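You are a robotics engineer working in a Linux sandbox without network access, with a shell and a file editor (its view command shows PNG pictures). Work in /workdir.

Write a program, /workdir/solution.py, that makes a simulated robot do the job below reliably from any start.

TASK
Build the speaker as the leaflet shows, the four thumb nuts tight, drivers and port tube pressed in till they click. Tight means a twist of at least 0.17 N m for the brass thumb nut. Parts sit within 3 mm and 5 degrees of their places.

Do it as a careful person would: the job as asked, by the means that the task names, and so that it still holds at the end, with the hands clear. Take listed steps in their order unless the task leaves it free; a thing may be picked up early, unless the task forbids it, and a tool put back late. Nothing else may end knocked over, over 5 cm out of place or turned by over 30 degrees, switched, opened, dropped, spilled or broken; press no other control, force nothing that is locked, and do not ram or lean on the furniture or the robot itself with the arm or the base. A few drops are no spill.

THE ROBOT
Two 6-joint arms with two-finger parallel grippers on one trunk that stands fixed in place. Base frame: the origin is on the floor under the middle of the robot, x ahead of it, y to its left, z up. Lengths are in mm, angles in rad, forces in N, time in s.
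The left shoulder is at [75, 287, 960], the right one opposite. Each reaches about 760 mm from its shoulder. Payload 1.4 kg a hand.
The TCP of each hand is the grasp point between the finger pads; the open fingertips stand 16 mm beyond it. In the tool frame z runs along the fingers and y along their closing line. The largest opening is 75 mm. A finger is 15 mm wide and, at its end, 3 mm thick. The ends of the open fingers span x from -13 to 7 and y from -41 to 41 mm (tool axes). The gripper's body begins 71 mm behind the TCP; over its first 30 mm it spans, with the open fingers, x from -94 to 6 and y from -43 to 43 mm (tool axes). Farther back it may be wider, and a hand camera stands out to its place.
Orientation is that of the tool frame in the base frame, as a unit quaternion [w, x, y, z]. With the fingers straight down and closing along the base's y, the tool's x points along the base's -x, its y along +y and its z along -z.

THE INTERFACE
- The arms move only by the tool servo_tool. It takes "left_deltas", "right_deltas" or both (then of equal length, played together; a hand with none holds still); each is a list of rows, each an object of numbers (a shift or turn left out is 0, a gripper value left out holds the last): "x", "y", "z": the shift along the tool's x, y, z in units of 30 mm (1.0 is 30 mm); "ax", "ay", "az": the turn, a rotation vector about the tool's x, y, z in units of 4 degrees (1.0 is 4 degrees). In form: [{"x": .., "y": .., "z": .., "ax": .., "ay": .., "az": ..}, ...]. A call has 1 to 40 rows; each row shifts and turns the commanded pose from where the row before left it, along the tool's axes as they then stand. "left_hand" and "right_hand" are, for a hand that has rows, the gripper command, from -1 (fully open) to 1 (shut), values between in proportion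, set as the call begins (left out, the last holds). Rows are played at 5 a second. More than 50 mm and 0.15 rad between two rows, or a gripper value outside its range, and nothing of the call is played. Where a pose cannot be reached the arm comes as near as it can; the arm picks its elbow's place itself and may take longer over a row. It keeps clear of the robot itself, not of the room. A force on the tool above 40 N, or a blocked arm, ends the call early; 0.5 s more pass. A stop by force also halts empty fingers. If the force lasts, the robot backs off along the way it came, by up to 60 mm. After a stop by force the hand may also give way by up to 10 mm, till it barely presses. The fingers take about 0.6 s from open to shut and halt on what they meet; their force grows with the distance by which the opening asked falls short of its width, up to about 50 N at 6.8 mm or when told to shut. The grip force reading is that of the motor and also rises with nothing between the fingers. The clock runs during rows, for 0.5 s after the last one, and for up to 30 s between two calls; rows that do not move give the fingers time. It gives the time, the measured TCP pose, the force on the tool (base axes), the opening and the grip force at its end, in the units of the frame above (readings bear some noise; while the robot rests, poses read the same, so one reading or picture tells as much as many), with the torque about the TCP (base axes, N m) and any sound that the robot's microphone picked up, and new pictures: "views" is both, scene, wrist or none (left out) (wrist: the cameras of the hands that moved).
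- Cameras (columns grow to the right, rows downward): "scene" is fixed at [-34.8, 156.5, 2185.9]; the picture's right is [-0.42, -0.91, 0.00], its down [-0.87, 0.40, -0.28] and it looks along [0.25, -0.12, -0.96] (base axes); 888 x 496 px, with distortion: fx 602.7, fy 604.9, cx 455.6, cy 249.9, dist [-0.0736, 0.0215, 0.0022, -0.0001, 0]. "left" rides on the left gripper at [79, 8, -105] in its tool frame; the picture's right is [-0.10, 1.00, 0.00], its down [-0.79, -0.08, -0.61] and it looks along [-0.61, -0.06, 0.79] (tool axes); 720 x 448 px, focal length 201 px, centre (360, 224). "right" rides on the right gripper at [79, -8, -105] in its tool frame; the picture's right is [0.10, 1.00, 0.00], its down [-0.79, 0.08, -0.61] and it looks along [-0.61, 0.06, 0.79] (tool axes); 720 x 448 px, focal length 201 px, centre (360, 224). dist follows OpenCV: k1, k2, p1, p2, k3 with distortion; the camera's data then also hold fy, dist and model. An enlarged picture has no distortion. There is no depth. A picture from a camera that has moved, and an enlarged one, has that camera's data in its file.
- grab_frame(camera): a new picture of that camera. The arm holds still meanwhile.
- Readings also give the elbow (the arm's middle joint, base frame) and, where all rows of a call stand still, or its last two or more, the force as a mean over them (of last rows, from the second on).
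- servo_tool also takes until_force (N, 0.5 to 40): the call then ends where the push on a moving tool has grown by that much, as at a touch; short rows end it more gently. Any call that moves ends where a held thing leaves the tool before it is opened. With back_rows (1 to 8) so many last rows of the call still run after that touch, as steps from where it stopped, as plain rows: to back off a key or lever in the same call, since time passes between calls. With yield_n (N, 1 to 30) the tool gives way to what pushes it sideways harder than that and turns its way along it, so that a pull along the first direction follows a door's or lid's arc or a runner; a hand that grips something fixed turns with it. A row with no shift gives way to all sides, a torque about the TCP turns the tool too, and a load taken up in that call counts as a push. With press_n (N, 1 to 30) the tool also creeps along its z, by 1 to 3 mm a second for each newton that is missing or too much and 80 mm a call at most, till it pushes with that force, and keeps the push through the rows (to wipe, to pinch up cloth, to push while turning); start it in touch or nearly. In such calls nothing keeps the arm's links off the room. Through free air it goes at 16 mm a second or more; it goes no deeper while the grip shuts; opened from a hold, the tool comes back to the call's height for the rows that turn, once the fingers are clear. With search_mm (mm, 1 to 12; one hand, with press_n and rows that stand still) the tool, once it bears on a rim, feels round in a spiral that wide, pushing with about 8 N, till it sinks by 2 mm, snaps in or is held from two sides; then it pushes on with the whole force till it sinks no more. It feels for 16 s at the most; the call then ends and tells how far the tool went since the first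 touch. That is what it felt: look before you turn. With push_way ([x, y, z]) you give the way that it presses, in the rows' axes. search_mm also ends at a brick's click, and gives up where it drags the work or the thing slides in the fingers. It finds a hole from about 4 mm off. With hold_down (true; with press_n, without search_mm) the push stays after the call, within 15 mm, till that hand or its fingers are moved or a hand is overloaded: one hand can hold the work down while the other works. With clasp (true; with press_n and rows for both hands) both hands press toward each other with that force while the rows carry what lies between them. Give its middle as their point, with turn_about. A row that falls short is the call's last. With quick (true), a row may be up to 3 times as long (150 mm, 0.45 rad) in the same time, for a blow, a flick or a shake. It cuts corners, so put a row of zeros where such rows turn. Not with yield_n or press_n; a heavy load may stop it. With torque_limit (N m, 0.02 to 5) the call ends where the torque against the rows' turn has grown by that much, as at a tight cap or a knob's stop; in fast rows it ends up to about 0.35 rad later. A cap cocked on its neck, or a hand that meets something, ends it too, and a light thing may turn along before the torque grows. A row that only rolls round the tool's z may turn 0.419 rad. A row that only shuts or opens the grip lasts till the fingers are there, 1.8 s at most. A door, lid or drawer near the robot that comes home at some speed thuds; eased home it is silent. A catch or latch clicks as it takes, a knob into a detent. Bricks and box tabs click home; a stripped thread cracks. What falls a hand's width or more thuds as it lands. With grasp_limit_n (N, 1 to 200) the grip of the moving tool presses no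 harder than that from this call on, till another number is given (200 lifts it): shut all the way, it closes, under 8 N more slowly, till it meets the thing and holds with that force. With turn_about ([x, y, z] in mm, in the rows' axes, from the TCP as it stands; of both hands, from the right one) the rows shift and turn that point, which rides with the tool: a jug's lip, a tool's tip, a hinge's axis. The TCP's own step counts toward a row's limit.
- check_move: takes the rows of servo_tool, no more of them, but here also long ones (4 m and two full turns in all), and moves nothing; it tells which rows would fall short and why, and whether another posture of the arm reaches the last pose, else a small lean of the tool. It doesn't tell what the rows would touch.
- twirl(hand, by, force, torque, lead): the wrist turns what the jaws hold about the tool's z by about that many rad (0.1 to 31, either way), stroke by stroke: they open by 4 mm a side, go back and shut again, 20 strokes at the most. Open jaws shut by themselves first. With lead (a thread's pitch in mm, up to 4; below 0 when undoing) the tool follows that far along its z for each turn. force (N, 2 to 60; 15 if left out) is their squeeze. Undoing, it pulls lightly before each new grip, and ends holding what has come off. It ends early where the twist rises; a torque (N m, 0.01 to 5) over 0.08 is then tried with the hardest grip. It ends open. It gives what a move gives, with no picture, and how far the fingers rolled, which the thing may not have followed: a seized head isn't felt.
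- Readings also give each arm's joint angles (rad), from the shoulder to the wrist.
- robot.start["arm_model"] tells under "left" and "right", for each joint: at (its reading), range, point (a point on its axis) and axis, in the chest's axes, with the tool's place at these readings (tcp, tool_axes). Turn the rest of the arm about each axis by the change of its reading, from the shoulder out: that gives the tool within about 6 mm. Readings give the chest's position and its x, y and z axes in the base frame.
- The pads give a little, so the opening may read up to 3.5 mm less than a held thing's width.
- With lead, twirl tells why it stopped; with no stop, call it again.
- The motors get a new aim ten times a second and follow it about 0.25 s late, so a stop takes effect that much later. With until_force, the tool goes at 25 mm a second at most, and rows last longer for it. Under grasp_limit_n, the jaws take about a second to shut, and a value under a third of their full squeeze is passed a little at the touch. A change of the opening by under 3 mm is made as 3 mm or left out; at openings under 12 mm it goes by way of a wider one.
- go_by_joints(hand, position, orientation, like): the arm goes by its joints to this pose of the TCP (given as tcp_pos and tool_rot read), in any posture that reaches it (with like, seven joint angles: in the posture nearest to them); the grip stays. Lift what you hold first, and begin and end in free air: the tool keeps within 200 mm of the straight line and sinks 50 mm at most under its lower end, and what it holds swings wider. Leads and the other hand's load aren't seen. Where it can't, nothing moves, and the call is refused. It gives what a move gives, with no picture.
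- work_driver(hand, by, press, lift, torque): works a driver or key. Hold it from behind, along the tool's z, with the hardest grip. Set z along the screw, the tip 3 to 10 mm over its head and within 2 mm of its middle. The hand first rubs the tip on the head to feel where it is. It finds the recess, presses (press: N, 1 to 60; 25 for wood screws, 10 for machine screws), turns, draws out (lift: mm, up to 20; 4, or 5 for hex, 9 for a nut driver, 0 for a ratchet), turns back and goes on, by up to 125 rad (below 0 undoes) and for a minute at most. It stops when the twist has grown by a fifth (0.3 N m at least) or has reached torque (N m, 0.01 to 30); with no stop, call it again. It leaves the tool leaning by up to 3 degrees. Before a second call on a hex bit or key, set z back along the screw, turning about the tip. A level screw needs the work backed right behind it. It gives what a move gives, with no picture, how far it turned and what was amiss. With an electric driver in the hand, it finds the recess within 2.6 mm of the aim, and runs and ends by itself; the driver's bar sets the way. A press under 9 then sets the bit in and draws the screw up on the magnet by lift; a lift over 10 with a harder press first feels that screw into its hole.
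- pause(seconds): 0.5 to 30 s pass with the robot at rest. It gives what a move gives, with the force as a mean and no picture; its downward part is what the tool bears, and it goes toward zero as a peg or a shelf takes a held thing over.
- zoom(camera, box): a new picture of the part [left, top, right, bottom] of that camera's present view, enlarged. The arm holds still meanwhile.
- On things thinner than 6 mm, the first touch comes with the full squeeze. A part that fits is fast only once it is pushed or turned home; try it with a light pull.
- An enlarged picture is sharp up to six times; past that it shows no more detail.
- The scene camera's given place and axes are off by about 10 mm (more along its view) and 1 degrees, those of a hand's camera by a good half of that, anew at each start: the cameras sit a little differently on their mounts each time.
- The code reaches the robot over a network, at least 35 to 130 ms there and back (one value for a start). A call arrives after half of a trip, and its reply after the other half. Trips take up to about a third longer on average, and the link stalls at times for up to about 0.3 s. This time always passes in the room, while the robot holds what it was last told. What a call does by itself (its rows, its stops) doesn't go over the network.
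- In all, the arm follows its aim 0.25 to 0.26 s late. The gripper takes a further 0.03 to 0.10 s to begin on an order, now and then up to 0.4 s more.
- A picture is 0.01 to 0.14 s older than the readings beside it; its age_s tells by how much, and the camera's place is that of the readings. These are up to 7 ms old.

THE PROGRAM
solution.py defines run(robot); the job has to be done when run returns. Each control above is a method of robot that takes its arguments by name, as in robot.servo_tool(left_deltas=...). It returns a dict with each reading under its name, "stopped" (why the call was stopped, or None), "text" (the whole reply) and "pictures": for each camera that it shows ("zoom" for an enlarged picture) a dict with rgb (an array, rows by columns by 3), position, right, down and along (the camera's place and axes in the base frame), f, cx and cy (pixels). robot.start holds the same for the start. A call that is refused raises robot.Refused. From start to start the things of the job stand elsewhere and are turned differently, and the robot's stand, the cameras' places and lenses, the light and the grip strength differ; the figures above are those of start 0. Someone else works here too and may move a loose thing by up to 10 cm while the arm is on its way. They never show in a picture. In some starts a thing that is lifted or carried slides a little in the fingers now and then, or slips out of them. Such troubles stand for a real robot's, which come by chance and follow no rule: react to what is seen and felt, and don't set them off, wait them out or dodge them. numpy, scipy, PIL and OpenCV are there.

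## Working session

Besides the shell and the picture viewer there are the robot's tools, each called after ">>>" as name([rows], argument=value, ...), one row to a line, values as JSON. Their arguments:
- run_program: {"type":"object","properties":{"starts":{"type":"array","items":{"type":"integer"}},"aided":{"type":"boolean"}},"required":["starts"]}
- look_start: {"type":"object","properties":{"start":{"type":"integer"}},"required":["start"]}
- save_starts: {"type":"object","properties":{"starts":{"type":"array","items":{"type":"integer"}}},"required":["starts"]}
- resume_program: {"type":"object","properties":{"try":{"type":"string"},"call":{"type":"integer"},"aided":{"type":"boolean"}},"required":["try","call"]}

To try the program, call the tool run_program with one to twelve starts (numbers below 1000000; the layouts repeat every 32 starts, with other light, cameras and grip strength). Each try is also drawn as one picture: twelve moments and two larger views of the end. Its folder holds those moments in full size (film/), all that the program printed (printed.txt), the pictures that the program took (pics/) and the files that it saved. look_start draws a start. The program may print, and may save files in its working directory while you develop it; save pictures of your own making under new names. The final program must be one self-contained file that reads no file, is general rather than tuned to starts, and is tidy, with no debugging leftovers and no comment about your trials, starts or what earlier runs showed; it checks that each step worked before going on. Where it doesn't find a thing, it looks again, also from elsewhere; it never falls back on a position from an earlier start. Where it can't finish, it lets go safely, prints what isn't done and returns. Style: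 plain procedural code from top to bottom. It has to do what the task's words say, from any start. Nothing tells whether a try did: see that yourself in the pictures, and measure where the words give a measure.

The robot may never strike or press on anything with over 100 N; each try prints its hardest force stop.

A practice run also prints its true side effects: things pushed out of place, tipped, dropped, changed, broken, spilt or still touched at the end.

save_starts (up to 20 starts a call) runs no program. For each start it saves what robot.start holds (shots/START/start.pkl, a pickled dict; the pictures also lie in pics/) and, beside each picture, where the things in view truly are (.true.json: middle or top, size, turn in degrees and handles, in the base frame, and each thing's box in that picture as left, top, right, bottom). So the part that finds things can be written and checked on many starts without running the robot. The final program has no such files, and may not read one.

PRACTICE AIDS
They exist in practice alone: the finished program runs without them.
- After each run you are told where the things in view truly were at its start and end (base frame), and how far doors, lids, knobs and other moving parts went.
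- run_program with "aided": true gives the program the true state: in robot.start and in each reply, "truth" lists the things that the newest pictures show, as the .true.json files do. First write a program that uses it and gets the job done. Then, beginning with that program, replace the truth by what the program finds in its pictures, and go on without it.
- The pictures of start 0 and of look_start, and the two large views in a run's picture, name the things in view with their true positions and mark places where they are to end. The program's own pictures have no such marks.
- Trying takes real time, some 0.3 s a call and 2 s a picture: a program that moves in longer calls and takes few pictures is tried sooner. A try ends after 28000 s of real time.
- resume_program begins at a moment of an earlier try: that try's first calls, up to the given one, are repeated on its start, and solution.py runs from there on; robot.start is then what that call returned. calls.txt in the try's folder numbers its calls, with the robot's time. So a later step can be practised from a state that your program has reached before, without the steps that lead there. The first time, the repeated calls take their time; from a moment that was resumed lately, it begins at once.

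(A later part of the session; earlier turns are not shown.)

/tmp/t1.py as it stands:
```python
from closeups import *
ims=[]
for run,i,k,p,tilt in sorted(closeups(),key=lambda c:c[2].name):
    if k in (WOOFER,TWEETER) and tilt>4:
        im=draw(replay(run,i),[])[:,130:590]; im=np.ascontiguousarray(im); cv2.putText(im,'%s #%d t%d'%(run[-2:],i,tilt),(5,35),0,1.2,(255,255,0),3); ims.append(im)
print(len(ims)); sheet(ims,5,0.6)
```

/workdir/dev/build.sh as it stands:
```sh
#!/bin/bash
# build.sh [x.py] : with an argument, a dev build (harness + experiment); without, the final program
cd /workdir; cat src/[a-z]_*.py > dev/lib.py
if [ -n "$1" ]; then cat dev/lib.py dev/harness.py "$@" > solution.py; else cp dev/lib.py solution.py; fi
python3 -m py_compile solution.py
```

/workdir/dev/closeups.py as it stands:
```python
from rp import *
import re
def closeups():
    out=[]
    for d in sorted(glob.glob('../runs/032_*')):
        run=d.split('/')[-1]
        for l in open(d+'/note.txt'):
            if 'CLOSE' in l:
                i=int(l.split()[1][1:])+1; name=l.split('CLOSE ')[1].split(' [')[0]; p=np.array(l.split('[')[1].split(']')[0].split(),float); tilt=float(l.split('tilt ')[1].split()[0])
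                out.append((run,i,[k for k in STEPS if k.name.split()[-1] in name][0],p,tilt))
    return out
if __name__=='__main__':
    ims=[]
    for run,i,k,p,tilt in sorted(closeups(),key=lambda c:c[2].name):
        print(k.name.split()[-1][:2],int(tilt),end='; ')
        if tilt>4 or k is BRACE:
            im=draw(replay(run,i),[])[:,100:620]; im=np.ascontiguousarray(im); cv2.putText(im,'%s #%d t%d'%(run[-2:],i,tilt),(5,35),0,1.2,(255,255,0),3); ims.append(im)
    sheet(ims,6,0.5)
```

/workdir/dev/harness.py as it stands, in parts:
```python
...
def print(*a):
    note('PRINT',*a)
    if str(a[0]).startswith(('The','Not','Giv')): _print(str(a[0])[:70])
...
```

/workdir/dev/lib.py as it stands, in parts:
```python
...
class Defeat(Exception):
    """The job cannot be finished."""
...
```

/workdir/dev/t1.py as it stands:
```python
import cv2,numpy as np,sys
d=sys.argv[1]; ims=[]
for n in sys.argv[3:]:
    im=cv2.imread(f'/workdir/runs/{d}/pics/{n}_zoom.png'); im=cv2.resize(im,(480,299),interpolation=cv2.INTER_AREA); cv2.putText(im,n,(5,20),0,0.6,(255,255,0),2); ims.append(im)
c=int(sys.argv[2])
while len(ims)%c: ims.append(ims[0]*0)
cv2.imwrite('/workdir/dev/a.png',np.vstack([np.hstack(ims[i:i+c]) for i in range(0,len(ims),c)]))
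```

View /workdir/dev/a.png

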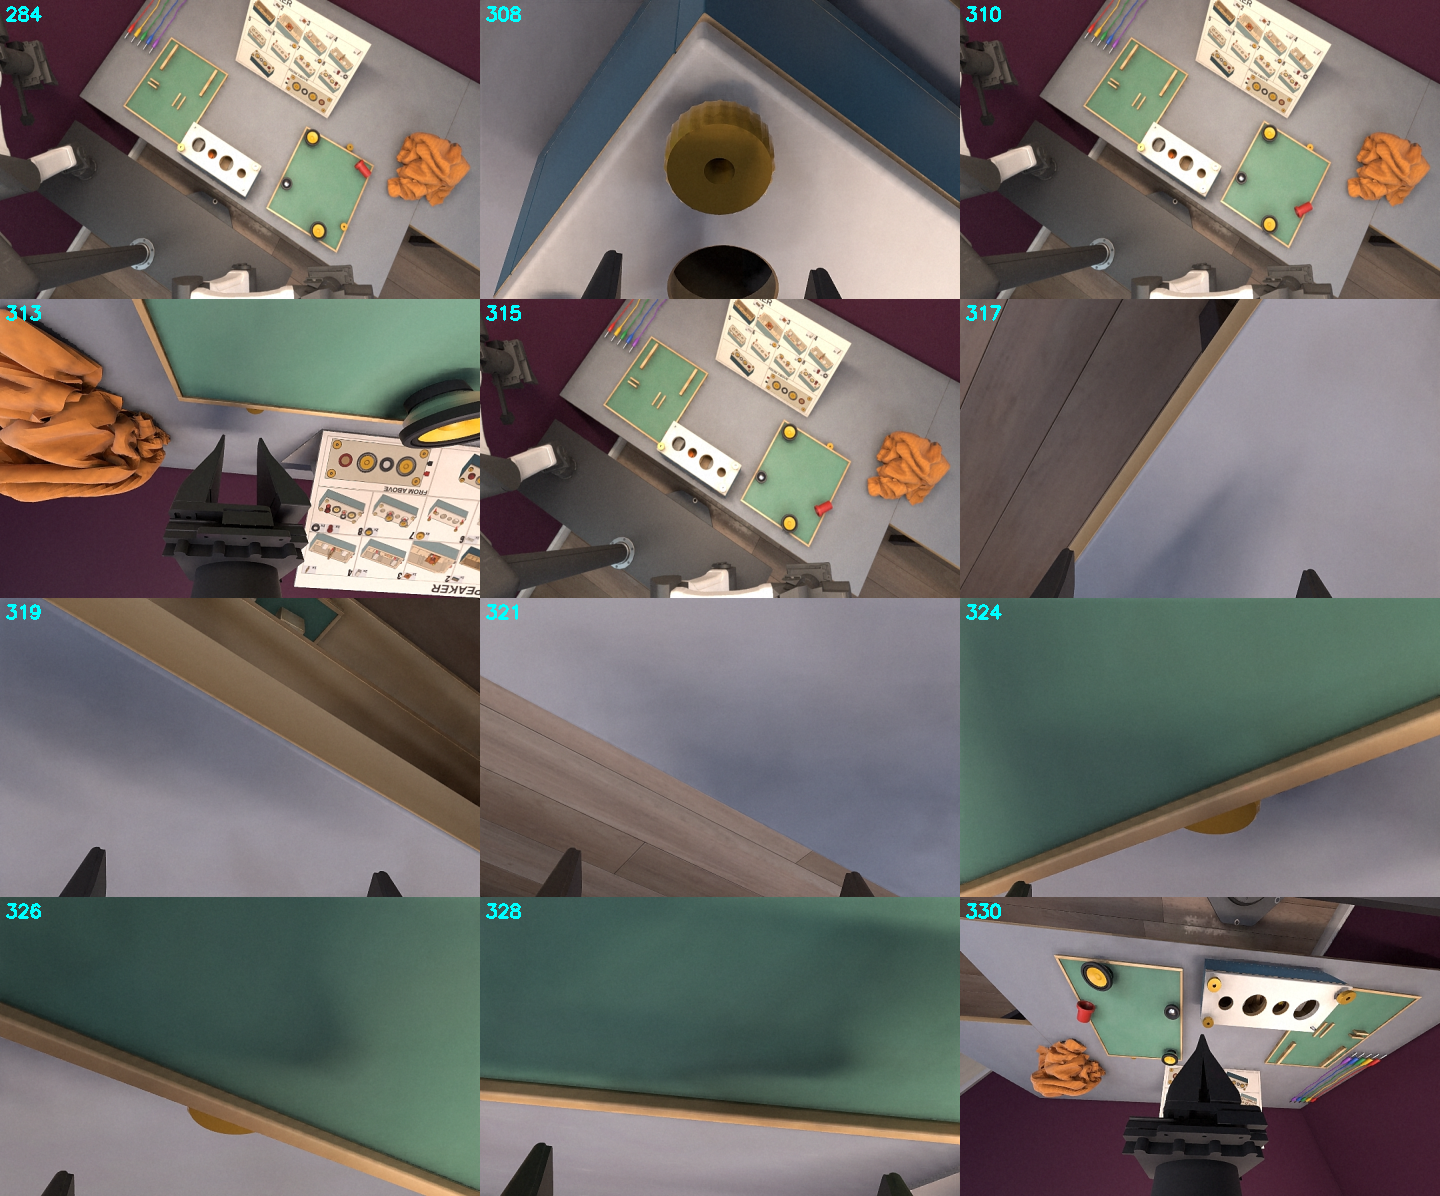

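```bash
cd /workdir && python3 dev/t1.py 057_start411 3 286 287 292 430 434 436 438 440 442 444 446 448; ls runs | awk -F_start '{ if ($2%32==27) printf "%s ", $0}'
```

```text
040_start123 053_start251 057_start411 
```

View /workdir/dev/a.png

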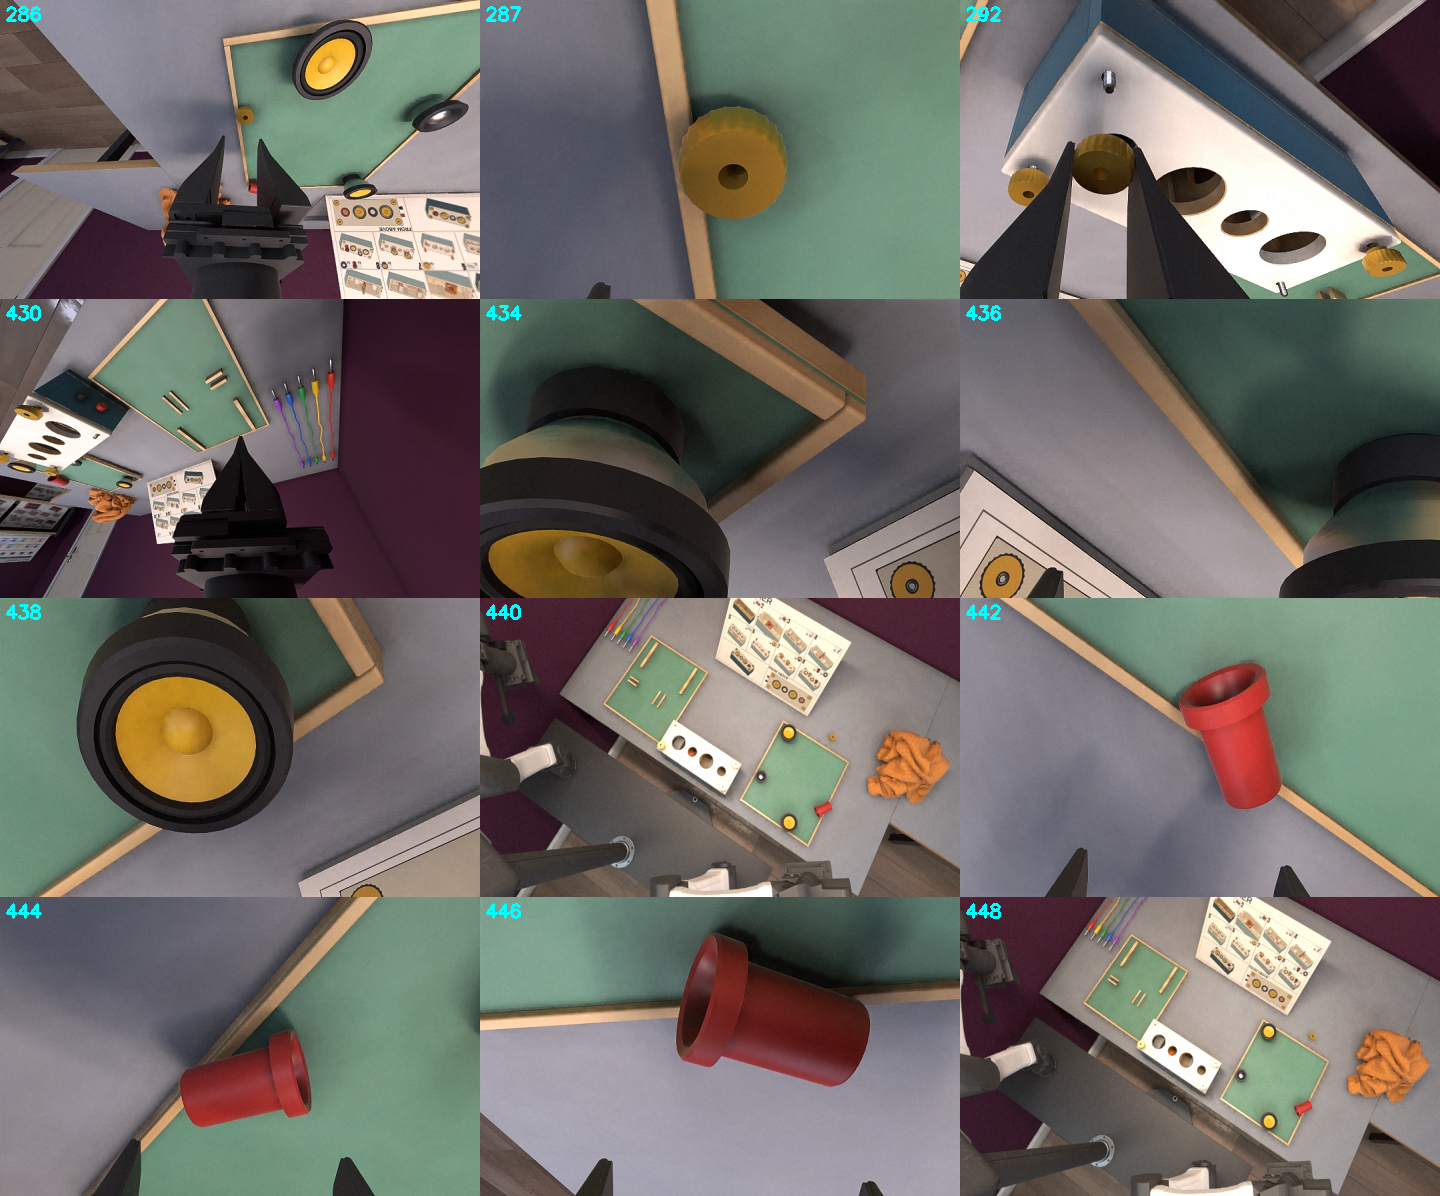

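```bash
cd /workdir && cp solution.py /tmp/solution_057.py && cat dev/harness.py dev/xstop.py dev/xov.py dev/res.sh; python3 dev/t2.py 055 056 | tail -60
```

```text
# ======== dev harness (not in the final program)
import pickle, sys, time, traceback, io
np.set_printoptions(precision=2, suppress=True, linewidth=200)
LIMIT=3000; LOG=[]; NOTE=open('note.txt','w'); T0=time.time()
def note(*a): _print('%.0f #%d'%(cell.readings['time_s'],len(LOG)-1),*a,file=NOTE,flush=True)
_print=print
def print(*a):
    note('PRINT',*a)
    if str(a[0]).startswith(('The','Not','Giv')): _print(str(a[0])[:70])
_call=call
def call(name, **kw):
    if time.time()-T0>LIMIT: raise RuntimeError('dev limit')
    r=_call(name,**kw)
    LOG.append(dict(name=name,kw=kw,r={k:v for k,v in r.items() if k!='pictures'},state={k:v for k,v in cell.readings.items() if k not in('pictures','truth','arm_model')},
        pics={c:{k:v for k,v in p.items() if k!='rgb'} for c,p in (r.get('pictures') or {}).items()},flaws={h:f.copy() for h,f in cell.flaws.items()},
        world=freeze() if name=='zoom' else None))
    if r.get('stopped'): note('STOP',name,r['stopped'])
    if 'leant' in str(r.get('text')): note('PRINT','LEANT')
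    if r.get('heard'): note('HEARD',r['heard'])
    return r
def dev_start(robot):
    r=robot.start
    LOG.append(dict(name='start',kw=None,r={k:v for k,v in r.items() if k!='pictures'},state={k:v for k,v in r.items() if k!='pictures'},pics={c:{k:v for k,v in p.items() if k!='rgb'} for c,p in (r.get('pictures') or {}).items()}))
def dev_save(): pickle.dump(LOG,open('log.pkl','wb'))
def show(p): return '(%.1f %.1f %.1f y%.1f t%.1f)'%(*p[:3,3],heading(p),np.degrees(np.arccos(np.clip(abs(p[2,2]),-1,1))))
def diff(a,b):
    t=twist_between(a,b); return '[%.1f %.1f %.1f|%.1f %.1f %.1f]'%(*t[:3],*np.degrees(t[3:]))
def dev_draw(view,things,tag):
    im=np.ascontiguousarray((np.exp(view.log)-12).clip(0,255).astype('uint8')[:,:,::-1])
    cv2.drawContours(im,cv2.findContours(view.free,cv2.RETR_LIST,cv2.CHAIN_APPROX_NONE)[0],-1,(160,60,0),1)
    for t,pose in things:
        for name,ed in visible_edges(view,t.kind,pose,screens(t)):
            for q in to_pixels(view,apply(pose,ed[:,:3])): cv2.circle(im,(int((q[0]-.5)*16),int((q[1]-.5)*16)),16,(0,255,0),-1,cv2.LINE_AA,4)
    cv2.putText(im,'%d %s'%(len(LOG)-1,tag),(5,20),0,0.6,(255,255,0),2); cv2.imwrite('ov_%03d.jpg'%(len(LOG)-1),im)
_refit,_snap=refit,snap
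def snap(*a,**k):
    cell.view=_snap(*a,**k); return cell.view
def refit(views,thing,*a,**k):
    f=_refit(views,thing,*a,**k)
    if len(views)==1 and views[0] is getattr(cell,'view',None) and (views[0].f>250 or f.count<0.6*f.shown or gap(f.pose,thing.pose)[0]>3):
        note('  refit',thing.kind.name,'%.2f n%d'%(f.share,f.count),diff(thing.pose,f.pose)); dev_draw(views[0],[(thing,f.pose)],'%.2f'%f.share)
    return f
_off=off_place
def off_place(h,place):
    r=_off(h,place)
    if getattr(cell,'noted',None)==len(LOG): return r
    cell.noted=len(LOG); note('  off',diff(place,inv(cell.cabinet.pose)@tool(h)@cell.in_hand),'F',np.round(cell.readings[h+'_force']),'w',width(h)); return r
def status(h,goal=None,tag=''):
    r=cell.readings; note(tag,'F',np.round(r[h+'_force'],1),'T',np.round(r[h+'_wrist_torque'],2),'w',r[h+'_width'],'g',r[h+'_grasp_force'],diff(goal,tool(h)) if goal is not None else '')
KINDS={k.name:k for k in list(globals().values()) if isinstance(k,Record) and hasattr(k,'solids')}
def freeze():
    d={k:v for k,v in vars(cell).items() if k not in ('robot','things','boards','cabinet','held','view','lenses','readings','last_seen','overview')}
    d['lenses']={h:{k:v for k,v in l.items() if k!='rgb'} for h,l in cell.lenses.items()}
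    d['readings']={k:v for k,v in cell.readings.items() if k not in('pictures','truth','arm_model','text')}
    d['things']=[{**vars(t),'kind':t.kind.name} for t in cell.things]; d['heldi']=cell.things.index(cell.held) if cell.held else None
    return pickle.dumps(d)
def checkpoint(tag):
    open('cp_%03d.pkl'%(len(LOG)-1),'wb').write(freeze()); note('CHECKPOINT',tag,'real %d cpu %d'%(time.time()-T0,time.process_time()))
def restore(robot,d):
    cell.bad_grasps=[]; vars(cell).update(d); cell.scene_size=(888,496); cell.lost=cell.lost if isinstance(cell.lost,dict) else dict(cell.lost); cell.robot=robot; cell.things=[Record(**{'inspected':False,**t,'kind':KINDS[t['kind']]}) for t in d['things']]
    cell.boards=[t for t in cell.things if t.kind is BOARD]; cell.cabinet=[t for t in cell.things if t.kind is CABINET][0]
    cell.wall=cell.boards[1].pose[1,3]+968; cell.lost={k:v if v.ndim==2 else shift(*v) for k,v in cell.lost.items()}
    cell.held=cell.things[d['heldi']] if d['heldi'] is not None else None
def _trace(name,before=None,after=None):
    fn=globals()[name]
    def g(*a,**k):
        if before: before(*a,**k)
        r=fn(*a,**k)
        if after: after(r,*a,**k)
        return r
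    globals()[name]=g
def _things(*a):
    for t in cell.things[1:]: note('   ',t.kind.name,show(shift(*middle(t)-t.pose[:3,3])@t.pose),'' if t.place is None else 'placed')
_trace('survey',after=_things)
_trace('look_again',lambda *a:note('LOOK AGAIN'))
def _truth(kind):
    return ['%d %d %d y%d t%d'%(*t['centre'],t['yaw'],t['tilt']) for t in LOG[-1]['r'].get('truth') or [] if t['name'].endswith(kind.name)]
_trace('changed_places',after=lambda r,k:note('CHANGED',k.name,[show(shift(*apply(p,k.middle))) for p in r[:4]],'TRUE',_truth(k),'cab',_truth(CABINET),show(shift(*middle(cell.cabinet)))))
_trace('look_round',lambda h,a=0:note('LOOK ROUND',h,a))
_trace('feel_stud',after=lambda r,h,s,p:note('FELT',diff(p,r)))
_trace('servo',after=lambda r,h,a,*b,**k:sys._getframe(2).f_code.co_name=='bear_down' and note('  press 0','F%.0f'%cell.readings[h+'_force'][2],'Tx %.2f'%(cell.readings[h+'_wrist_torque']@tool(h)[:3,0])))
_trace('get_clear',lambda:status(cell.active,tag='GET CLEAR'))
_trace('bring_cabinet',lambda:checkpoint('cabinet'))
_trace('fill',lambda s,p:checkpoint('fill '+s.kind.name))
_trace('tighten',lambda n:checkpoint('tighten'),lambda r,n:note('tight',r))
_trace('press_home',lambda n:checkpoint('press '+n.kind.name),lambda r,n:note('pressed',r))
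_trace('take',lambda t,p,*a:note('TAKE',t.kind.name,show(t.pose),p.hand,'span',p.span,show(t.pose@p.relabel@p.grasp),'merit %.2f'%p.merit,'final' if p.final else 'stop',show(p.goal)),
       lambda r,t,p,*a:status(p.hand,tag='  taken') if r else note('REPLAN'))
_trace('push',lambda *a,**k:k.get('pace')==2.5 and note('PECK'))
_trace('inspect',lambda t:note('INSPECT',t.kind.name,show(shift(*middle(t)))),lambda r,t:note('  inspected',r,show(shift(*middle(t)-t.pose[:3,3])@t.pose),'up %.2f'%t.pose[2,2],'TRUE',_truth(t.kind)))
_trace('forget',lambda t:note('FORGET',t.kind.name,show(t.pose)))
_trace('set_down',lambda h,p:note('SET DOWN',show(p)))
_trace('let_go',lambda h,*a:status(h,tag='  let go'))
_survey=survey
def dev_resume(robot):
    import base64; restore(robot,pickle.loads(base64.b64decode(RESUME))); LOG.extend([LOG[0]]*RESUME_AT)
def judge(robot):
    truth=call('zoom',camera='scene',box=[0,0,888,496]).get('truth')
    if not truth: return
    cab=[t for t in truth if t['name']=='speaker cabinet'][0]
    origin=shift(*cab['centre'])@spin('z',cab['yaw'])@shift(*-CABINET.middle); out=[]
    for kind,step in STEPS.items():
        found=[t for t in truth if t['name'].endswith(kind.name)]
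        for place in step.places:
            at=apply(place,kind.middle)-(0,0,5.5*(kind is NUT))
            offs=[(apply(inv(origin),np.array(t['centre']))-at,t) for t in found]
            d,t=min(offs,key=lambda o:np.linalg.norm(o[0])) if offs else (np.ones(3)*99,None)
            turn=(t['yaw']-cab['yaw']-heading(place)+90)%180-90 if t and kind.symmetry is not ROUND else 0
            tilt=min(t['tilt'],180-t['tilt']) if t else 0
            if np.linalg.norm(d)>2.2 or abs(d[2]-0.4)>0.9 or abs(turn)>2.5 or tilt>1: out.append('%s %s y%d t%d'%(kind.name,np.round(d,1),turn,tilt))
    note('JUDGE',out); _print('JUDGE',out)
_run=run
def run(robot):
    dev_start(robot)
    if 'RESUME' in globals(): globals().update(start_up=dev_resume,survey=lambda:None)
    try: _run(robot); judge(robot)
    except Exception: _print(traceback.format_exc()[-300:]); note(traceback.format_exc())
    finally: dev_save(); _print('t %d real %d from %s'%(cell.readings['time_s'],time.time()-T0,time.strftime('%H:%M',time.gmtime(T0))))
_fill2=fill
def fill(step,place):
    if step.kind is BAFFLE: raise Defeat('dev stop')
    return _fill2(step,place)

_dev_resume=dev_resume
def dev_resume(robot):
    _dev_resume(robot); cell.overview=overview()
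_fill=fill
def fill(step,place): return part_at(step,place) is not None or _fill(step,place)
def bring_cabinet(): return True
#!/bin/bash
# res.sh RUN CALL x.py : dev build that restores the checkpoint of that run
cd /workdir; d=runs/$1; printf "RESUME='%s'\nRESUME_AT=%d\n" "$(base64 -w0 $d/cp_$(printf %03d $2).pkl)" $2 > /tmp/resume.py
dev/build.sh /tmp/resume.py "${@:3}"; echo $d
start289 87 l w54 x-93 off [-0.3  0.2] meas [-1.1  0.8] true [-0.   1.5] [-0.   1.5] [-1.   1.5] [-1.   0.5] y [-0.  1.] tilt 5
start289 108 l w30 x49 off [0.2 0.3] meas [ 0.7 -0.1] true [1. 1.] [1. 1.] [1. 0.] [1. 0.] y [-1.  0.] tilt 4
start290 122 l w54 x-93 off [-1.2  0.6] meas [0.9 0.9] true [0.8 1.6] [0.8 1.6] [0.8 1.6] [0.8 1.6] y [-0.  1.] tilt 0
start290 144 l w30 x49 off [-0.1  2.1] meas [0.  2.8] true [0.5 2.6] [0.5 2.6] [0.5 2.6] [0.5 2.6] y [-1. -0.] tilt 6
start290 168 l w30 x50 off [ 0.  -0.5] meas [ 0.8 -0.1] true [ 1.2 -0.5] [0.7 0.4] [ 1.2 -0.5] [ 1.2 -0.5] y [-1. -0.] tilt 5
start292 87 l w30 x-94 off [0.3 0.1] meas [-0.4  0. ] true [ 0.4 -0.3] [ 0.4 -0.3] [ 0.4 -0.3] [ 0.4 -0.3] y [-1.  0.] tilt 15
start292 124 l w30 x49 off [1.6 0.6] meas [-0.2  0.7] true [-0.3  0. ] [-0.3  0. ] [-0.3  0. ] [-0.3  0. ] y [ 1. -0.] tilt 10
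start293 90 l w54 x-94 off [0.1 0.2] meas [-1.4 -1. ] true [-1.  -0.5] [-1.  -1.5] [-1.  -1.5] [-2.  -1.5] y [0. 1.] tilt 6
start293 113 l w29 x50 off [0.4 0.3] meas [-0.6 -0.6] true [0. 1.] [0. 1.] [ 0. -0.] [-1.  0.] y [-1.  0.] tilt 11
start294 100 l w54 x-94 off [-0.9 -0. ] meas [-1.3  1.2] true [-0.9  2.4] [-1.4  1.6] [-1.4  1.6] [-1.4  1.6] y [-0.  1.] tilt 6
start294 130 l w30 x50 off [-0.4 -0.3] meas [1.4 1.2] true [ 0.8 -0.2] [ 0.8 -0.2] [1.4 0.6] [1.4 0.6] y [ 1. -0.] tilt 9
start295 88 l w29 x-93 off [0.1 0.2] meas [-0.8  0.3] true [-0.  1.] [-0.  0.] [-1.  0.] [-1.  0.] y [-1.  0.] tilt 21
start295 111 l w30 x50 off [0.8 0.5] meas [0.6 0.1] true [1. 1.] [2. 1.] [ 1. -0.] [ 1. -0.] y [-1.  0.] tilt 4
start297 89 l w30 x-93 off [-1.  -0.3] meas [-1.1 -0.2] true [-1.6  0.2] [-1.6  0.2] [-1.6  0.2] [-1.6  0.2] y [-1. -0.] tilt 21
start297 129 l w30 x50 off [-1.6 -0.3] meas [ 1.1 -2.1] true [ 0.9 -3.4] [ 0.9 -3.4] [ 1.2 -2.4] [ 1.2 -2.4] y [ 1. -0.] tilt 11
start297 155 r w30 x50 off [0.  0.2] meas [ 0.1 -0.2] true [-0.3  0. ] [-0.3  0. ] [ 0.5 -1.2] [ 0.5 -1.2] y [-1. -0.] tilt 4
start299 96 l w54 x-94 off [-0.7 -0. ] meas [ 0.9 -1.5] true [ 1.  -0.5] [ 1.  -0.5] [ 1.  -0.5] [ 1.  -1.5] y [0. 1.] tilt 0
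start299 117 l w30 x49 off [-0.3 -0.3] meas [ 0.5 -0.9] true [-0. -1.] [ 0. -0.] [-0. -1.] [-0. -1.] y [-1.  0.] tilt 6
start300 97 l w54 x-94 off [-0.8 -0.6] meas [ 0.4 -2.5] true [-0.3 -2.8] [-0.3 -1.4] [ 0.4 -2.1] [ 0.4 -2.1] y [0. 1.] tilt 0
start300 180 l w29 x-94 off [-0.3 -1.1] meas [ 0.5 -1.6] true [ 0.4 -0.7] [ 0.4 -0.7] [ 0.4 -0.7] [ 0.4 -0.7] y [-1.  0.] tilt 20
start300 202 l w30 x49 off [-0.6 -0.5] meas [ 0.4 -1.1] true [ 0.7 -0.7] [-0.7 -0.7] [-0.  -1.4] [-0.  -1.4] y [-1.  0.] tilt 5
start301 105 l w30 x-94 off [-0.1  0.5] meas [-0.4  1.5] true [-0.3  1.4] [-0.3  1.4] [-0.3  1.4] [-0.3  1.4] y [-1. -0.] tilt 14
start301 126 l w30 x50 off [ 0.6 -0.4] meas [0.8 0.8] true [0.7 0.7] [0.7 2.1] [1.4 1.4] [1.4 1.4] y [-1. -0.] tilt 4
start302 100 l w30 x-94 off [0.  0.4] meas [0.3 1.3] true [0.3 1. ] [0.3 1. ] [0.3 1. ] [0.3 1. ] y [-1. -0.] tilt 22
start302 128 l w30 x50 off [0.5 0.2] meas [ 0.3 -0.7] true [-0.2  0.9] [-0.2  0.9] [-0.5 -0.5] [-0.5 -0.5] y [-1. -0.] tilt 4
start303 125 l w54 x-93 off [-0.4  0.4] meas [0.5 1.9] true [-0.3  2.8] [0.4 2.1] [0.4 2.1] [0.4 2.1] y [0. 1.] tilt 1
start303 148 l w30 x50 off [-0.1  0.6] meas [-0.9  0.1] true [-1.4  1.4] [-1.4  1.4] [-0.7  0.7] [-0.7  0.7] y [-1.  0.] tilt 5
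start304 87 l w30 x-94 off [-0.3 -0.4] meas [-1.5 -0.8] true [-1. -1.] [-1. -1.] [-1. -1.] [-1. -1.] y [-1.  0.] tilt 21
start304 107 l w30 x50 off [0.9 0.1] meas [ 0.3 -0.6] true [ 1. -0.] [-0. -0.] [-0. -0.] [-0. -0.] y [-1.  0.] tilt 4
start305 73 l w54 x-94 off [-1.  -0.5] meas [1.1 0.2] true [1.3 0.6] [1.3 0.6] [1.3 0.6] [1.3 0.6] y [-0.  1.] tilt 6
start305 100 l w30 x50 off [-1.  -0.2] meas [-1.2 -0.2] true [-0.9 -0.9] [-0.9 -0.9] [-0.9 -0.9] [-0.9 -0.9] y [-1. -0.] tilt 21
start307 104 l w30 x-94 off [ 0.2 -1. ] meas [0.2 0.3] true [-0.3  0.3] [-0.3  0.3] [0.6 0.9] [0.6 0.9] y [-1. -0.] tilt 22
start307 125 l w30 x50 off [0.3 0.1] meas [-0.1  0.5] true [-0.2  1.9] [-0.2  1.9] [0.3 1.1] [0.3 1.1] y [-1. -0.] tilt 4
start309 110 r w30 x-93 off [0.1 0.5] meas [1.  2.1] true [0. 2.] [1. 2.] [1. 2.] [1. 2.] y [1. 0.] tilt 29
start309 134 r w30 x-94 off [ 0.4 -0.1] meas [0.7 1.6] true [0. 2.] [1. 2.] [1. 2.] [1. 2.] y [ 1. -0.] tilt 23
start309 166 l w30 x50 off [ 1.2 -0.1] meas [-0.7  0.9] true [-0.9  1. ] [-0.9  1. ] [-0.9  2. ] [-0.9  2. ] y [-1. -0.] tilt 8
start311 108 l w54 x-93 off [-1.8 -0.5] meas [0.6 1.2] true [-0.4  1.3] [0.6 1. ] [-0.4  1.3] [-0.4  1.3] y [0. 1.] tilt 6
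start311 149 r w30 x50 off [-0.7  0.3] meas [0.1 0.6] true [-0.4  0.2] [-0.4  0.2] [-0.4  0.2] [-0.4  0.2] y [-1. -0.] tilt 5
start312 88 l w30 x-94 off [0.4 0. ] meas [ 0.2 -0.6] true [-0.  -0.5] [-0.  -0.5] [-0.  -0.5] [-0.  -0.5] y [-1. -0.] tilt 21
start312 117 l w30 x49 off [-0.1 -0.4] meas [-0.1 -1.8] true [ 0. -1.] [ 0. -1.] [ 0. -1.] [-1. -1.] y [-1. -0.] tilt 28
start317 87 l w30 x-94 off [-0.6  0.9] meas [-1.3 -0.4] true [-1.1  0. ] [-1.1  0. ] [-1.1 -1. ] [-1.1 -1. ] y [1. 0.] tilt 23
start317 109 l w30 x50 off [0.4 0.5] meas [ 1.6 -0.4] true [ 1.  -0.1] [ 2.  -0.1] [ 1.  -0.1] [ 1.  -0.1] y [-1.  0.] tilt 8
start320 89 l w30 x-93 off [-0.3 -0.3] meas [-0.9 -2.7] true [-0.3 -3.9] [-0.5 -3. ] [-0.5 -3. ] [-0.5 -3. ] y [ 1. -0.] tilt 22
start320 115 l w30 x-94 off [0.2 0.3] meas [ 0.2 -2.1] true [ 0.4 -2.7] [ 0.4 -2.7] [ 0.4 -2.7] [ 0.4 -2.7] y [ 1. -0.] tilt 22
start320 140 l w30 x-93 off [-1.2  0.2] meas [-0.9 -2.1] true [-0.5 -3. ] [-0.5 -3. ] [-0.5 -3. ] [-0.5 -3. ] y [1. 0.] tilt 24
start320 166 r w30 x-93 off [0.1 0.1] meas [0.1 0.2] true [0.6 0.5] [0.6 0.5] [0.6 0.5] [0.6 0.5] y [-1.  0.] tilt 24
start320 188 l w30 x49 off [ 0.8 -1.1] meas [ 0.2 -2.8] true [ 0.1 -3.1] [ 0.1 -3.1] [ 0.1 -3.1] [ 0.1 -3.1] y [1. 0.] tilt 6
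start320 214 l w30 x50 off [0.5 0.1] meas [-0.3 -3. ] true [ 0.1 -3.1] [ 0.1 -3.1] [ 0.1 -3.1] [ 0.1 -3.1] y [1. 0.] tilt 5
start320 239 l w30 x49 off [ 1.  -0.8] meas [ 0.9 -3.4] true [ 1.1 -2.8] [ 1.3 -3.8] [ 1.1 -2.8] [ 1.1 -2.8] y [ 1. -0.] tilt 3
start320 264 l w30 x50 off [-0.5 -0.2] meas [-1.2 -2.3] true [-0.2 -2.1] [-1.1 -2.4] [-1.1 -2.4] [-1.1 -2.4] y [ 1. -0.] tilt 23
start320 290 l w30 x50 off [-0.   0.6] meas [-0.  -0.7] true [-0.4 -1.2] [ 0.5 -0.9] [ 0.5 -0.9] [ 0.5 -0.9] y [1. 0.] tilt 31
start323 90 l w54 x-94 off [-0.1 -0.6] meas [ 0.4 -2.5] true [-0.  -1.5] [ 1.  -1.5] [-0.  -1.5] [-0.1 -2.5] y [0. 1.] tilt 1
start323 114 l w30 x-94 off [ 0.3 -0.5] meas [ 0.7 -1.1] true [ 1.  -0.5] [ 1.  -0.5] [ 1.  -0.5] [ 1.  -0.5] y [-1. -0.] tilt 23
start323 135 l w30 x50 off [-0.1  0.5] meas [-0.5 -0.2] true [0. 1.] [ 0. -0.] [ 0. -0.] [ 0. -0.] y [-1.  0.] tilt 5
start328 104 l w30 x-94 off [-0.5  0.3] meas [-0.2 -0.8] true [-0.1 -0.4] [-0.1 -0.4] [-0.1 -0.4] [-0.1 -0.4] y [-1. -0.] tilt 21
start328 125 l w30 x50 off [-1.  -0.1] meas [-1.2 -0.8] true [-0.9 -1.9] [-1.4 -1. ] [-1.4 -1. ] [-1.4 -1. ] y [-1.  0.] tilt 5
start340 88 l w30 x-93 off [-1.  -0.8] meas [-1.5 -0.3] true [-1.  -0.5] [-2.  -0.5] [-2.  -0.5] [-2.  -0.5] y [-1. -0.] tilt 12
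start340 110 l w30 x50 off [-0.   0.3] meas [-0.6  0.4] true [-0.  1.] [-1.  2.] [-1.  1.] [-1.  1.] y [-1. -0.] tilt 4
start344 98 l w30 x-94 off [-0.1 -0.2] meas [-0.7 -0.6] true [-1.  1.] [0. 1.] [-1.  1.] [-1.  1.] y [-1.  0.] tilt 19
start344 123 l w30 x50 off [0.3 1. ] meas [-0.8 -1.4] true [-0. -0.] [-1. -0.] [-1. -0.] [-1. -0.] y [-1.  0.] tilt 29
```

```bash
cd /workdir && cat > dev/xstop2.py <<'E'
def tighten(nut): raise Defeat('dev stop')
E
dev/build.sh dev/xstop2.py
```

```text
(no output)
```

>>> run_program(starts=[411], aided=true)

```text
start 411: the program ran to its end; ended at 748 s after 323 calls; force stops 0; side effects: none; picture: runs/058_start411/film.png
truly, at the start (base frame, mm): speaker cabinet middle [419.0, -48.0, 794.0], turned -169.0 degrees; crossover middle [409.0, 115.0, 765.0], turned -144.0 degrees; window brace middle [426.0, 321.0, 782.0], turned -91.0 degrees; damping pad middle [328.0, 314.0, 768.0], turned -167.0 degrees; damping pad middle [342.0, 178.0, 768.0], turned -1.0 degrees; speaker baffle middle [542.0, 233.0, 768.0], turned -91.0 degrees; woofer middle [562.0, -304.0, 768.0], turned 118.0 degrees; woofer middle [308.0, -463.0, 768.0], turned -43.0 degrees; tweeter middle [382.0, -298.0, 761.0], turned 9.0 degrees; port tube middle [564.0, -513.0, 765.0], turned -106.0 degrees; brass thumb nut middle [468.0, -300.0, 755.0], turned 9.0 degrees; brass thumb nut middle [373.0, -374.0, 755.0], turned -169.0 degrees; brass thumb nut middle [615.0, -442.0, 747.0], turned 90.0 degrees; brass thumb nut middle [368.0, -538.0, 755.0], turned -145.0 degrees; cabinet parts board middle [454.0, 235.0, 753.0], turned -91.0 degrees; purple plug middle [552.0, 414.0, 747.0], turned -90.0 degrees
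truly, at the end (base frame, mm): speaker cabinet middle [319.0, -47.0, 794.0], turned -91.0 degrees; crossover middle [320.0, -10.0, 769.0], turned -91.0 degrees; window brace middle [320.0, -53.0, 789.0], turned 180.0 degrees; damping pad middle [318.0, -104.0, 775.0], turned -90.0 degrees; damping pad middle [319.0, 40.0, 775.0], turned -90.0 degrees; speaker baffle middle [319.0, -56.0, 831.0], turned -90.0 degrees; woofer middle [547.0, -357.0, 768.0], turned 119.0 degrees; woofer middle [305.0, -462.0, 768.0], turned -44.0 degrees; tweeter middle [382.0, -298.0, 761.0], turned 8.0 degrees; port tube middle [566.0, -515.0, 765.0], turned -40.0 degrees; brass thumb nut middle [358.0, -179.0, 850.0], turned 6.0 degrees; brass thumb nut middle [280.0, 69.0, 850.0], turned -17.0 degrees; brass thumb nut middle [360.0, 69.0, 850.0], turned 134.0 degrees; brass thumb nut middle [278.0, -179.0, 850.0], turned -130.0 degrees; driver parts board middle [439.0, -411.0, 746.0], turned -89.0 degrees; cabinet parts board middle [454.0, 235.0, 753.0], turned -91.0 degrees
Giving up: dev stop
Not done: thumb nut, thumb nut, thumb nut, thumb nut, woofer, woofer, 
JUDGE ['thumb nut [-0.7  1.3  6. ] y0 t0', 'thumb nut [ 0.7 -1.   6. ] y0 t0', 'thumb nut [0.7 1.3 6. ] y0 t0', 'thumb nut [-0.7 -1.   6. ] y0 t0', 'woofer [380.  233.4 -57. ] y0 t0', 'woofer [266.  233.4 -57. ] y0 t0', 'tweeter [266.9  67.5 -71. ] y0 t0', 'port tube [363.2 255.2 -53.5] y0 t84']
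t 748 real 898 from 10:12
```

```bash
cd /workdir && cat dev/nt.sh; grep -nE "CHECKPOINT|TAKE|taken|FORGET|REPLAN|INSPECT|inspected|PRINT|CHANGED|STOP|HEARD|LOOK" runs/058_start411/note.txt | cut -c1-200 | sed -n '20,80p'
```

```text
#!/bin/bash
# nt.sh RUN FROM TO : notes in a range of calls, without routine speaker fits
awk -v a=$2 -v b=$3 '{n=substr($2,2)+0; if(n>=a && n<=b) print}' /workdir/runs/$1/note.txt | grep -v -E "refit (cabinet|baffle) 0.[6789].*\[-?[01]\.. -?[01]\.. -?[01]\..\|" | cut -d' ' -f2- | sed 's/  */ /g' | cut -c1-${4:-170}
113:353 #156 TAKE baffle (535.5 238.6 773.4 y-91.3 t0.5) left span 17 (532.6 239.2 778.6 y178.8 t14.2) merit 0.85 final (316.8 -51.9 837.0 y-89.9 t0.0)
115:369 #163   taken F [ 0.1  0.5 -2.1] T [-0.02 -0.02  0.01] w 19.6 g 59.5 
131:398 #180 CHECKPOINT fill thumb nut real 471 cpu 42
132:406 #182 TAKE thumb nut (470.1 -293.9 763.4 y4.6 t1.9) right span 23.9 (468.6 -294.9 770.2 y-145.4 t9.4) merit 0.97 final (356.3 -176.0 857.5 y30.0 t0.0)
134:421 #189   taken F [-0.2  0.4 -0.3] T [-0.01  0.    0.05] w 21.4 g 59.2 
150:442 #205 CHECKPOINT fill thumb nut real 533 cpu 44
151:449 #207 TAKE thumb nut (375.9 -368.4 763.5 y3.3 t2.3) right span 23.9 (375.9 -367.1 770.5 y93.3 t5.2) merit 0.93 final (277.6 71.3 857.5 y60.1 t0.0)
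153:454 #209 FORGET woofer (564.1 -297.8 788.4 y7.7 t2.1)
154:454 #209 REPLAN
155:454 #209 CHECKPOINT fill thumb nut real 546 cpu 45
156:460 #211 CHANGED woofer ['(262.0 -612.0 760.5 y0.0 t0.0)'] TRUE ['548 -356 768 y120 t0', '308 -463 768 y-43 t0'] cab ['319 -47 794 y-91 t0'] (317.9 -44.6 794.5 y0.0 t0.0)
157:460 #211 INSPECT woofer (262.0 -612.0 760.5 y0.0 t0.0)
162:481 #217   inspected False (262.0 -612.0 760.5 y0.0 t0.0) up 1.00 TRUE ['548 -356 768 y120 t0', '308 -463 768 y-43 t0']
163:481 #217 INSPECT woofer (563.4 -297.4 768.5 y0.0 t0.0)
168:502 #223   inspected False (563.4 -297.4 768.5 y7.7 t0.0) up 1.00 TRUE ['548 -356 768 y120 t0', '308 -463 768 y-43 t0']
169:502 #223 LOOK ROUND right 30
170:537 #235 INSPECT woofer (551.6 -350.0 767.2 y0.0 t0.0)
175:582 #241   inspected True (550.7 -347.9 768.6 y-91.7 t0.3) up 1.00 TRUE ['548 -356 768 y120 t0', '308 -463 768 y-43 t0']
176:590 #243 TAKE thumb nut (375.9 -368.4 763.5 y3.3 t2.3) right span 23.9 (375.9 -367.1 770.5 y93.3 t5.2) merit 0.93 final (277.6 71.3 857.5 y60.1 t0.0)
178:603 #249   taken F [ 2.   0.2 -0.6] T [-0.03 -0.03  0.01] w 22.2 g 59.0 
195:632 #267 CHECKPOINT fill thumb nut real 751 cpu 88
196:641 #269 TAKE thumb nut (373.0 -532.8 763.1 y4.9 t0.5) right span 23.9 (371.4 -532.5 770.0 y169.9 t8.0) merit 0.99 final (277.1 -175.7 857.5 y29.6 t0.0)
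200:654 #275   taken F [-0.9  1.1 -1.6] T [-0.02 -0.06  0.  ] w 21.4 g 58.8 
219:681 #294 CHECKPOINT fill thumb nut real 816 cpu 90
220:688 #296 TAKE thumb nut (618.2 -434.1 755.3 y3.2 t1.5) right span 23.9 (612.1 -434.5 760.5 y-177.4 t31.1) merit 0.21 final (356.4 69.5 857.5 y45.0 t0.0)
224:710 #302   taken F [-0.6  0.4 -0.9] T [ 0.   -0.02  0.05] w 22.8 g 58.6 
241:739 #319 PRINT Giving up: dev stop
243:748 #322 PRINT Not done: thumb nut, thumb nut, thumb nut, thumb nut, woofer, woofer, tweeter, port tube
```

```bash
cd /workdir && cat > solution.py <<'E'
def run(robot):
    def say(r): print(r['right_tcp_pos'], r['right_width'], r['right_force'], r['right_grasp_force'], [(t['name'], t['centre'], t.get('tilt')) for t in r.get('truth') or [] if 'driver' in t['name']])
    say(robot.start)
    say(robot.grab_frame(camera='right'))
    for k in range(2):
        say(robot.servo_tool(right_deltas=[{'z': -0.4}, {'z': -0.4}, {'x': 0}], views='wrist'))
E
```

```text
(no output)
```

>>> resume_program(try="runs/057_start411", call=251, aided=true)

```text
start 411: the program crashed; ended at 537 s after 1 calls; force stops 0; side effects: speaker board right is still touched; speaker nut is still touched; picture: runs/059_start411/film.png
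truly, at the start (base frame, mm): speaker cabinet middle [419.0, -48.0, 794.0], turned -169.0 degrees; crossover middle [409.0, 115.0, 765.0], turned -144.0 degrees; window brace middle [426.0, 321.0, 782.0], turned -91.0 degrees; damping pad middle [328.0, 314.0, 768.0], turned -167.0 degrees; damping pad middle [342.0, 178.0, 768.0], turned -1.0 degrees; speaker baffle middle [542.0, 233.0, 768.0], turned -91.0 degrees; woofer middle [562.0, -304.0, 768.0], turned 118.0 degrees; woofer middle [308.0, -463.0, 768.0], turned -43.0 degrees; tweeter middle [382.0, -298.0, 761.0], turned 9.0 degrees; port tube middle [564.0, -513.0, 765.0], turned -106.0 degrees; brass thumb nut middle [468.0, -300.0, 755.0], turned 9.0 degrees; brass thumb nut middle [373.0, -374.0, 755.0], turned -169.0 degrees; brass thumb nut middle [615.0, -442.0, 747.0], turned 90.0 degrees; brass thumb nut middle [368.0, -538.0, 755.0], turned -145.0 degrees; cabinet parts board middle [454.0, 235.0, 753.0], turned -91.0 degrees; purple plug middle [552.0, 414.0, 747.0], turned -90.0 degrees
truly, at the end (base frame, mm): speaker cabinet middle [319.0, -49.0, 794.0], turned -90.0 degrees; crossover middle [319.0, -12.0, 769.0], turned -91.0 degrees; window brace middle [319.0, -56.0, 789.0], turned 180.0 degrees; damping pad middle [318.0, -108.0, 775.0], turned -90.0 degrees; damping pad middle [319.0, 38.0, 775.0], turned -90.0 degrees; speaker baffle middle [320.0, -57.0, 831.0], turned -90.0 degrees; woofer middle [562.0, -304.0, 768.0], turned 118.0 degrees; woofer middle [308.0, -462.0, 768.0], turned -43.0 degrees; tweeter middle [383.0, -297.0, 761.0], turned 8.0 degrees; port tube middle [568.0, -513.0, 764.0], turned -39.0 degrees; brass thumb nut middle [358.0, -181.0, 850.0], turned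 -63.0 degrees; brass thumb nut middle [279.0, 67.0, 850.0], turned -21.0 degrees; brass thumb nut middle [615.0, -442.0, 747.0], turned 90.0 degrees; brass thumb nut middle [367.0, -540.0, 757.0], turned -151.0 degrees; driver parts board middle [441.0, -410.0, 746.0], turned -89.0 degrees; band t-shirt middle [693.0, -702.0, 784.0], its own corners (two of the hem, then the upper outer ends) [[685.0, -608.0, 743.0], [711.0, -712.0, 742.0], [564.0, -621.0, 752.0], [752.0, -633.0, 741.0]], the middle of its top edge [661.0, -812.0, 745.0], 12% lying open
[367.3, -538.1, 767.3] 23.8 [-1.1, -0.4, 1.8] 59.3 [('driver parts board', [441.0, -410.0, 746.0], 0)]
Traceback (most recent call last):
  File "solution.py", line 4, in run
    say(robot.grab_frame(camera='right'))
    ~~~^^^^^^^^^^^^^^^^^^^^^^^^^^^^^^^^^^
  File "solution.py", line 2, in say
    def say(r): print(r['right_tcp_pos'], r['right_width'], r['right_force'], r['right_grasp_force'], [(t['name'], t['centre'], t.get('tilt')) for t in r.get('truth') or [] if 'driver' in t['name']])
                      ~^^^^^^^^^^^^^^^^^
KeyError: 'right_tcp_pos'
```

```bash
cd /workdir && sed -i "/grab_frame/d" solution.py && cat solution.py
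```

```text
def run(robot):
    def say(r): print(r['right_tcp_pos'], r['right_width'], r['right_force'], r['right_grasp_force'], [(t['name'], t['centre'], t.get('tilt')) for t in r.get('truth') or [] if 'driver' in t['name']])
    say(robot.start)
    for k in range(2):
        say(robot.servo_tool(right_deltas=[{'z': -0.4}, {'z': -0.4}, {'x': 0}], views='wrist'))
```

>>> resume_program(try="runs/057_start411", call=251, aided=true)

```text
start 411: the program ran to its end; ended at 539 s after 2 calls; force stops 0; side effects: speaker nut is still touched; picture: runs/060_start411/film.png
truly, at the start (base frame, mm): speaker cabinet middle [419.0, -48.0, 794.0], turned -169.0 degrees; crossover middle [409.0, 115.0, 765.0], turned -144.0 degrees; window brace middle [426.0, 321.0, 782.0], turned -91.0 degrees; damping pad middle [328.0, 314.0, 768.0], turned -167.0 degrees; damping pad middle [342.0, 178.0, 768.0], turned -1.0 degrees; speaker baffle middle [542.0, 233.0, 768.0], turned -91.0 degrees; woofer middle [562.0, -304.0, 768.0], turned 118.0 degrees; woofer middle [308.0, -463.0, 768.0], turned -43.0 degrees; tweeter middle [382.0, -298.0, 761.0], turned 9.0 degrees; port tube middle [564.0, -513.0, 765.0], turned -106.0 degrees; brass thumb nut middle [468.0, -300.0, 755.0], turned 9.0 degrees; brass thumb nut middle [373.0, -374.0, 755.0], turned -169.0 degrees; brass thumb nut middle [615.0, -442.0, 747.0], turned 90.0 degrees; brass thumb nut middle [368.0, -538.0, 755.0], turned -145.0 degrees; cabinet parts board middle [454.0, 235.0, 753.0], turned -91.0 degrees; purple plug middle [552.0, 414.0, 747.0], turned -90.0 degrees
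truly, at the end (base frame, mm): speaker cabinet middle [319.0, -49.0, 794.0], turned -90.0 degrees; crossover middle [319.0, -12.0, 769.0], turned -91.0 degrees; window brace middle [319.0, -56.0, 789.0], turned 180.0 degrees; damping pad middle [318.0, -108.0, 775.0], turned -90.0 degrees; damping pad middle [319.0, 38.0, 775.0], turned -90.0 degrees; speaker baffle middle [320.0, -57.0, 831.0], turned -90.0 degrees; woofer middle [561.0, -300.0, 772.0], turned 116.0 degrees; woofer middle [302.0, -449.0, 789.0], turned -45.0 degrees; tweeter middle [382.0, -288.0, 764.0], turned 7.0 degrees; port tube middle [561.0, -508.0, 791.0], turned -19.0 degrees; brass thumb nut middle [358.0, -181.0, 850.0], turned -63.0 degrees; brass thumb nut middle [279.0, 67.0, 850.0], turned -21.0 degrees; brass thumb nut middle [615.0, -442.0, 747.0], turned 90.0 degrees; brass thumb nut middle [358.0, -531.0, 788.0], turned -151.0 degrees; driver parts board middle [437.0, -404.0, 761.0], turned -90.0 degrees; band t-shirt middle [693.0, -702.0, 784.0], its own corners (two of the hem, then the upper outer ends) [[685.0, -608.0, 743.0], [711.0, -712.0, 742.0], [564.0, -621.0, 752.0], [752.0, -633.0, 741.0]], the middle of its top edge [661.0, -812.0, 745.0], 12% lying open
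[367.3, -538.1, 767.3] 23.8 [-1.1, -0.4, 1.8] 59.3 [('driver parts board', [441.0, -410.0, 746.0], 0)]
[359.1, -531.7, 775.4] 23.7 [0.9, -0.3, -4.9] 58.7 [('driver parts board', [437.0, -405.0, 750.0], 1)]
[358.2, -529.7, 799.6] 23.7 [0.1, 0.1, -5.1] 59.5 [('driver parts board', [437.0, -404.0, 761.0], 6)]
```

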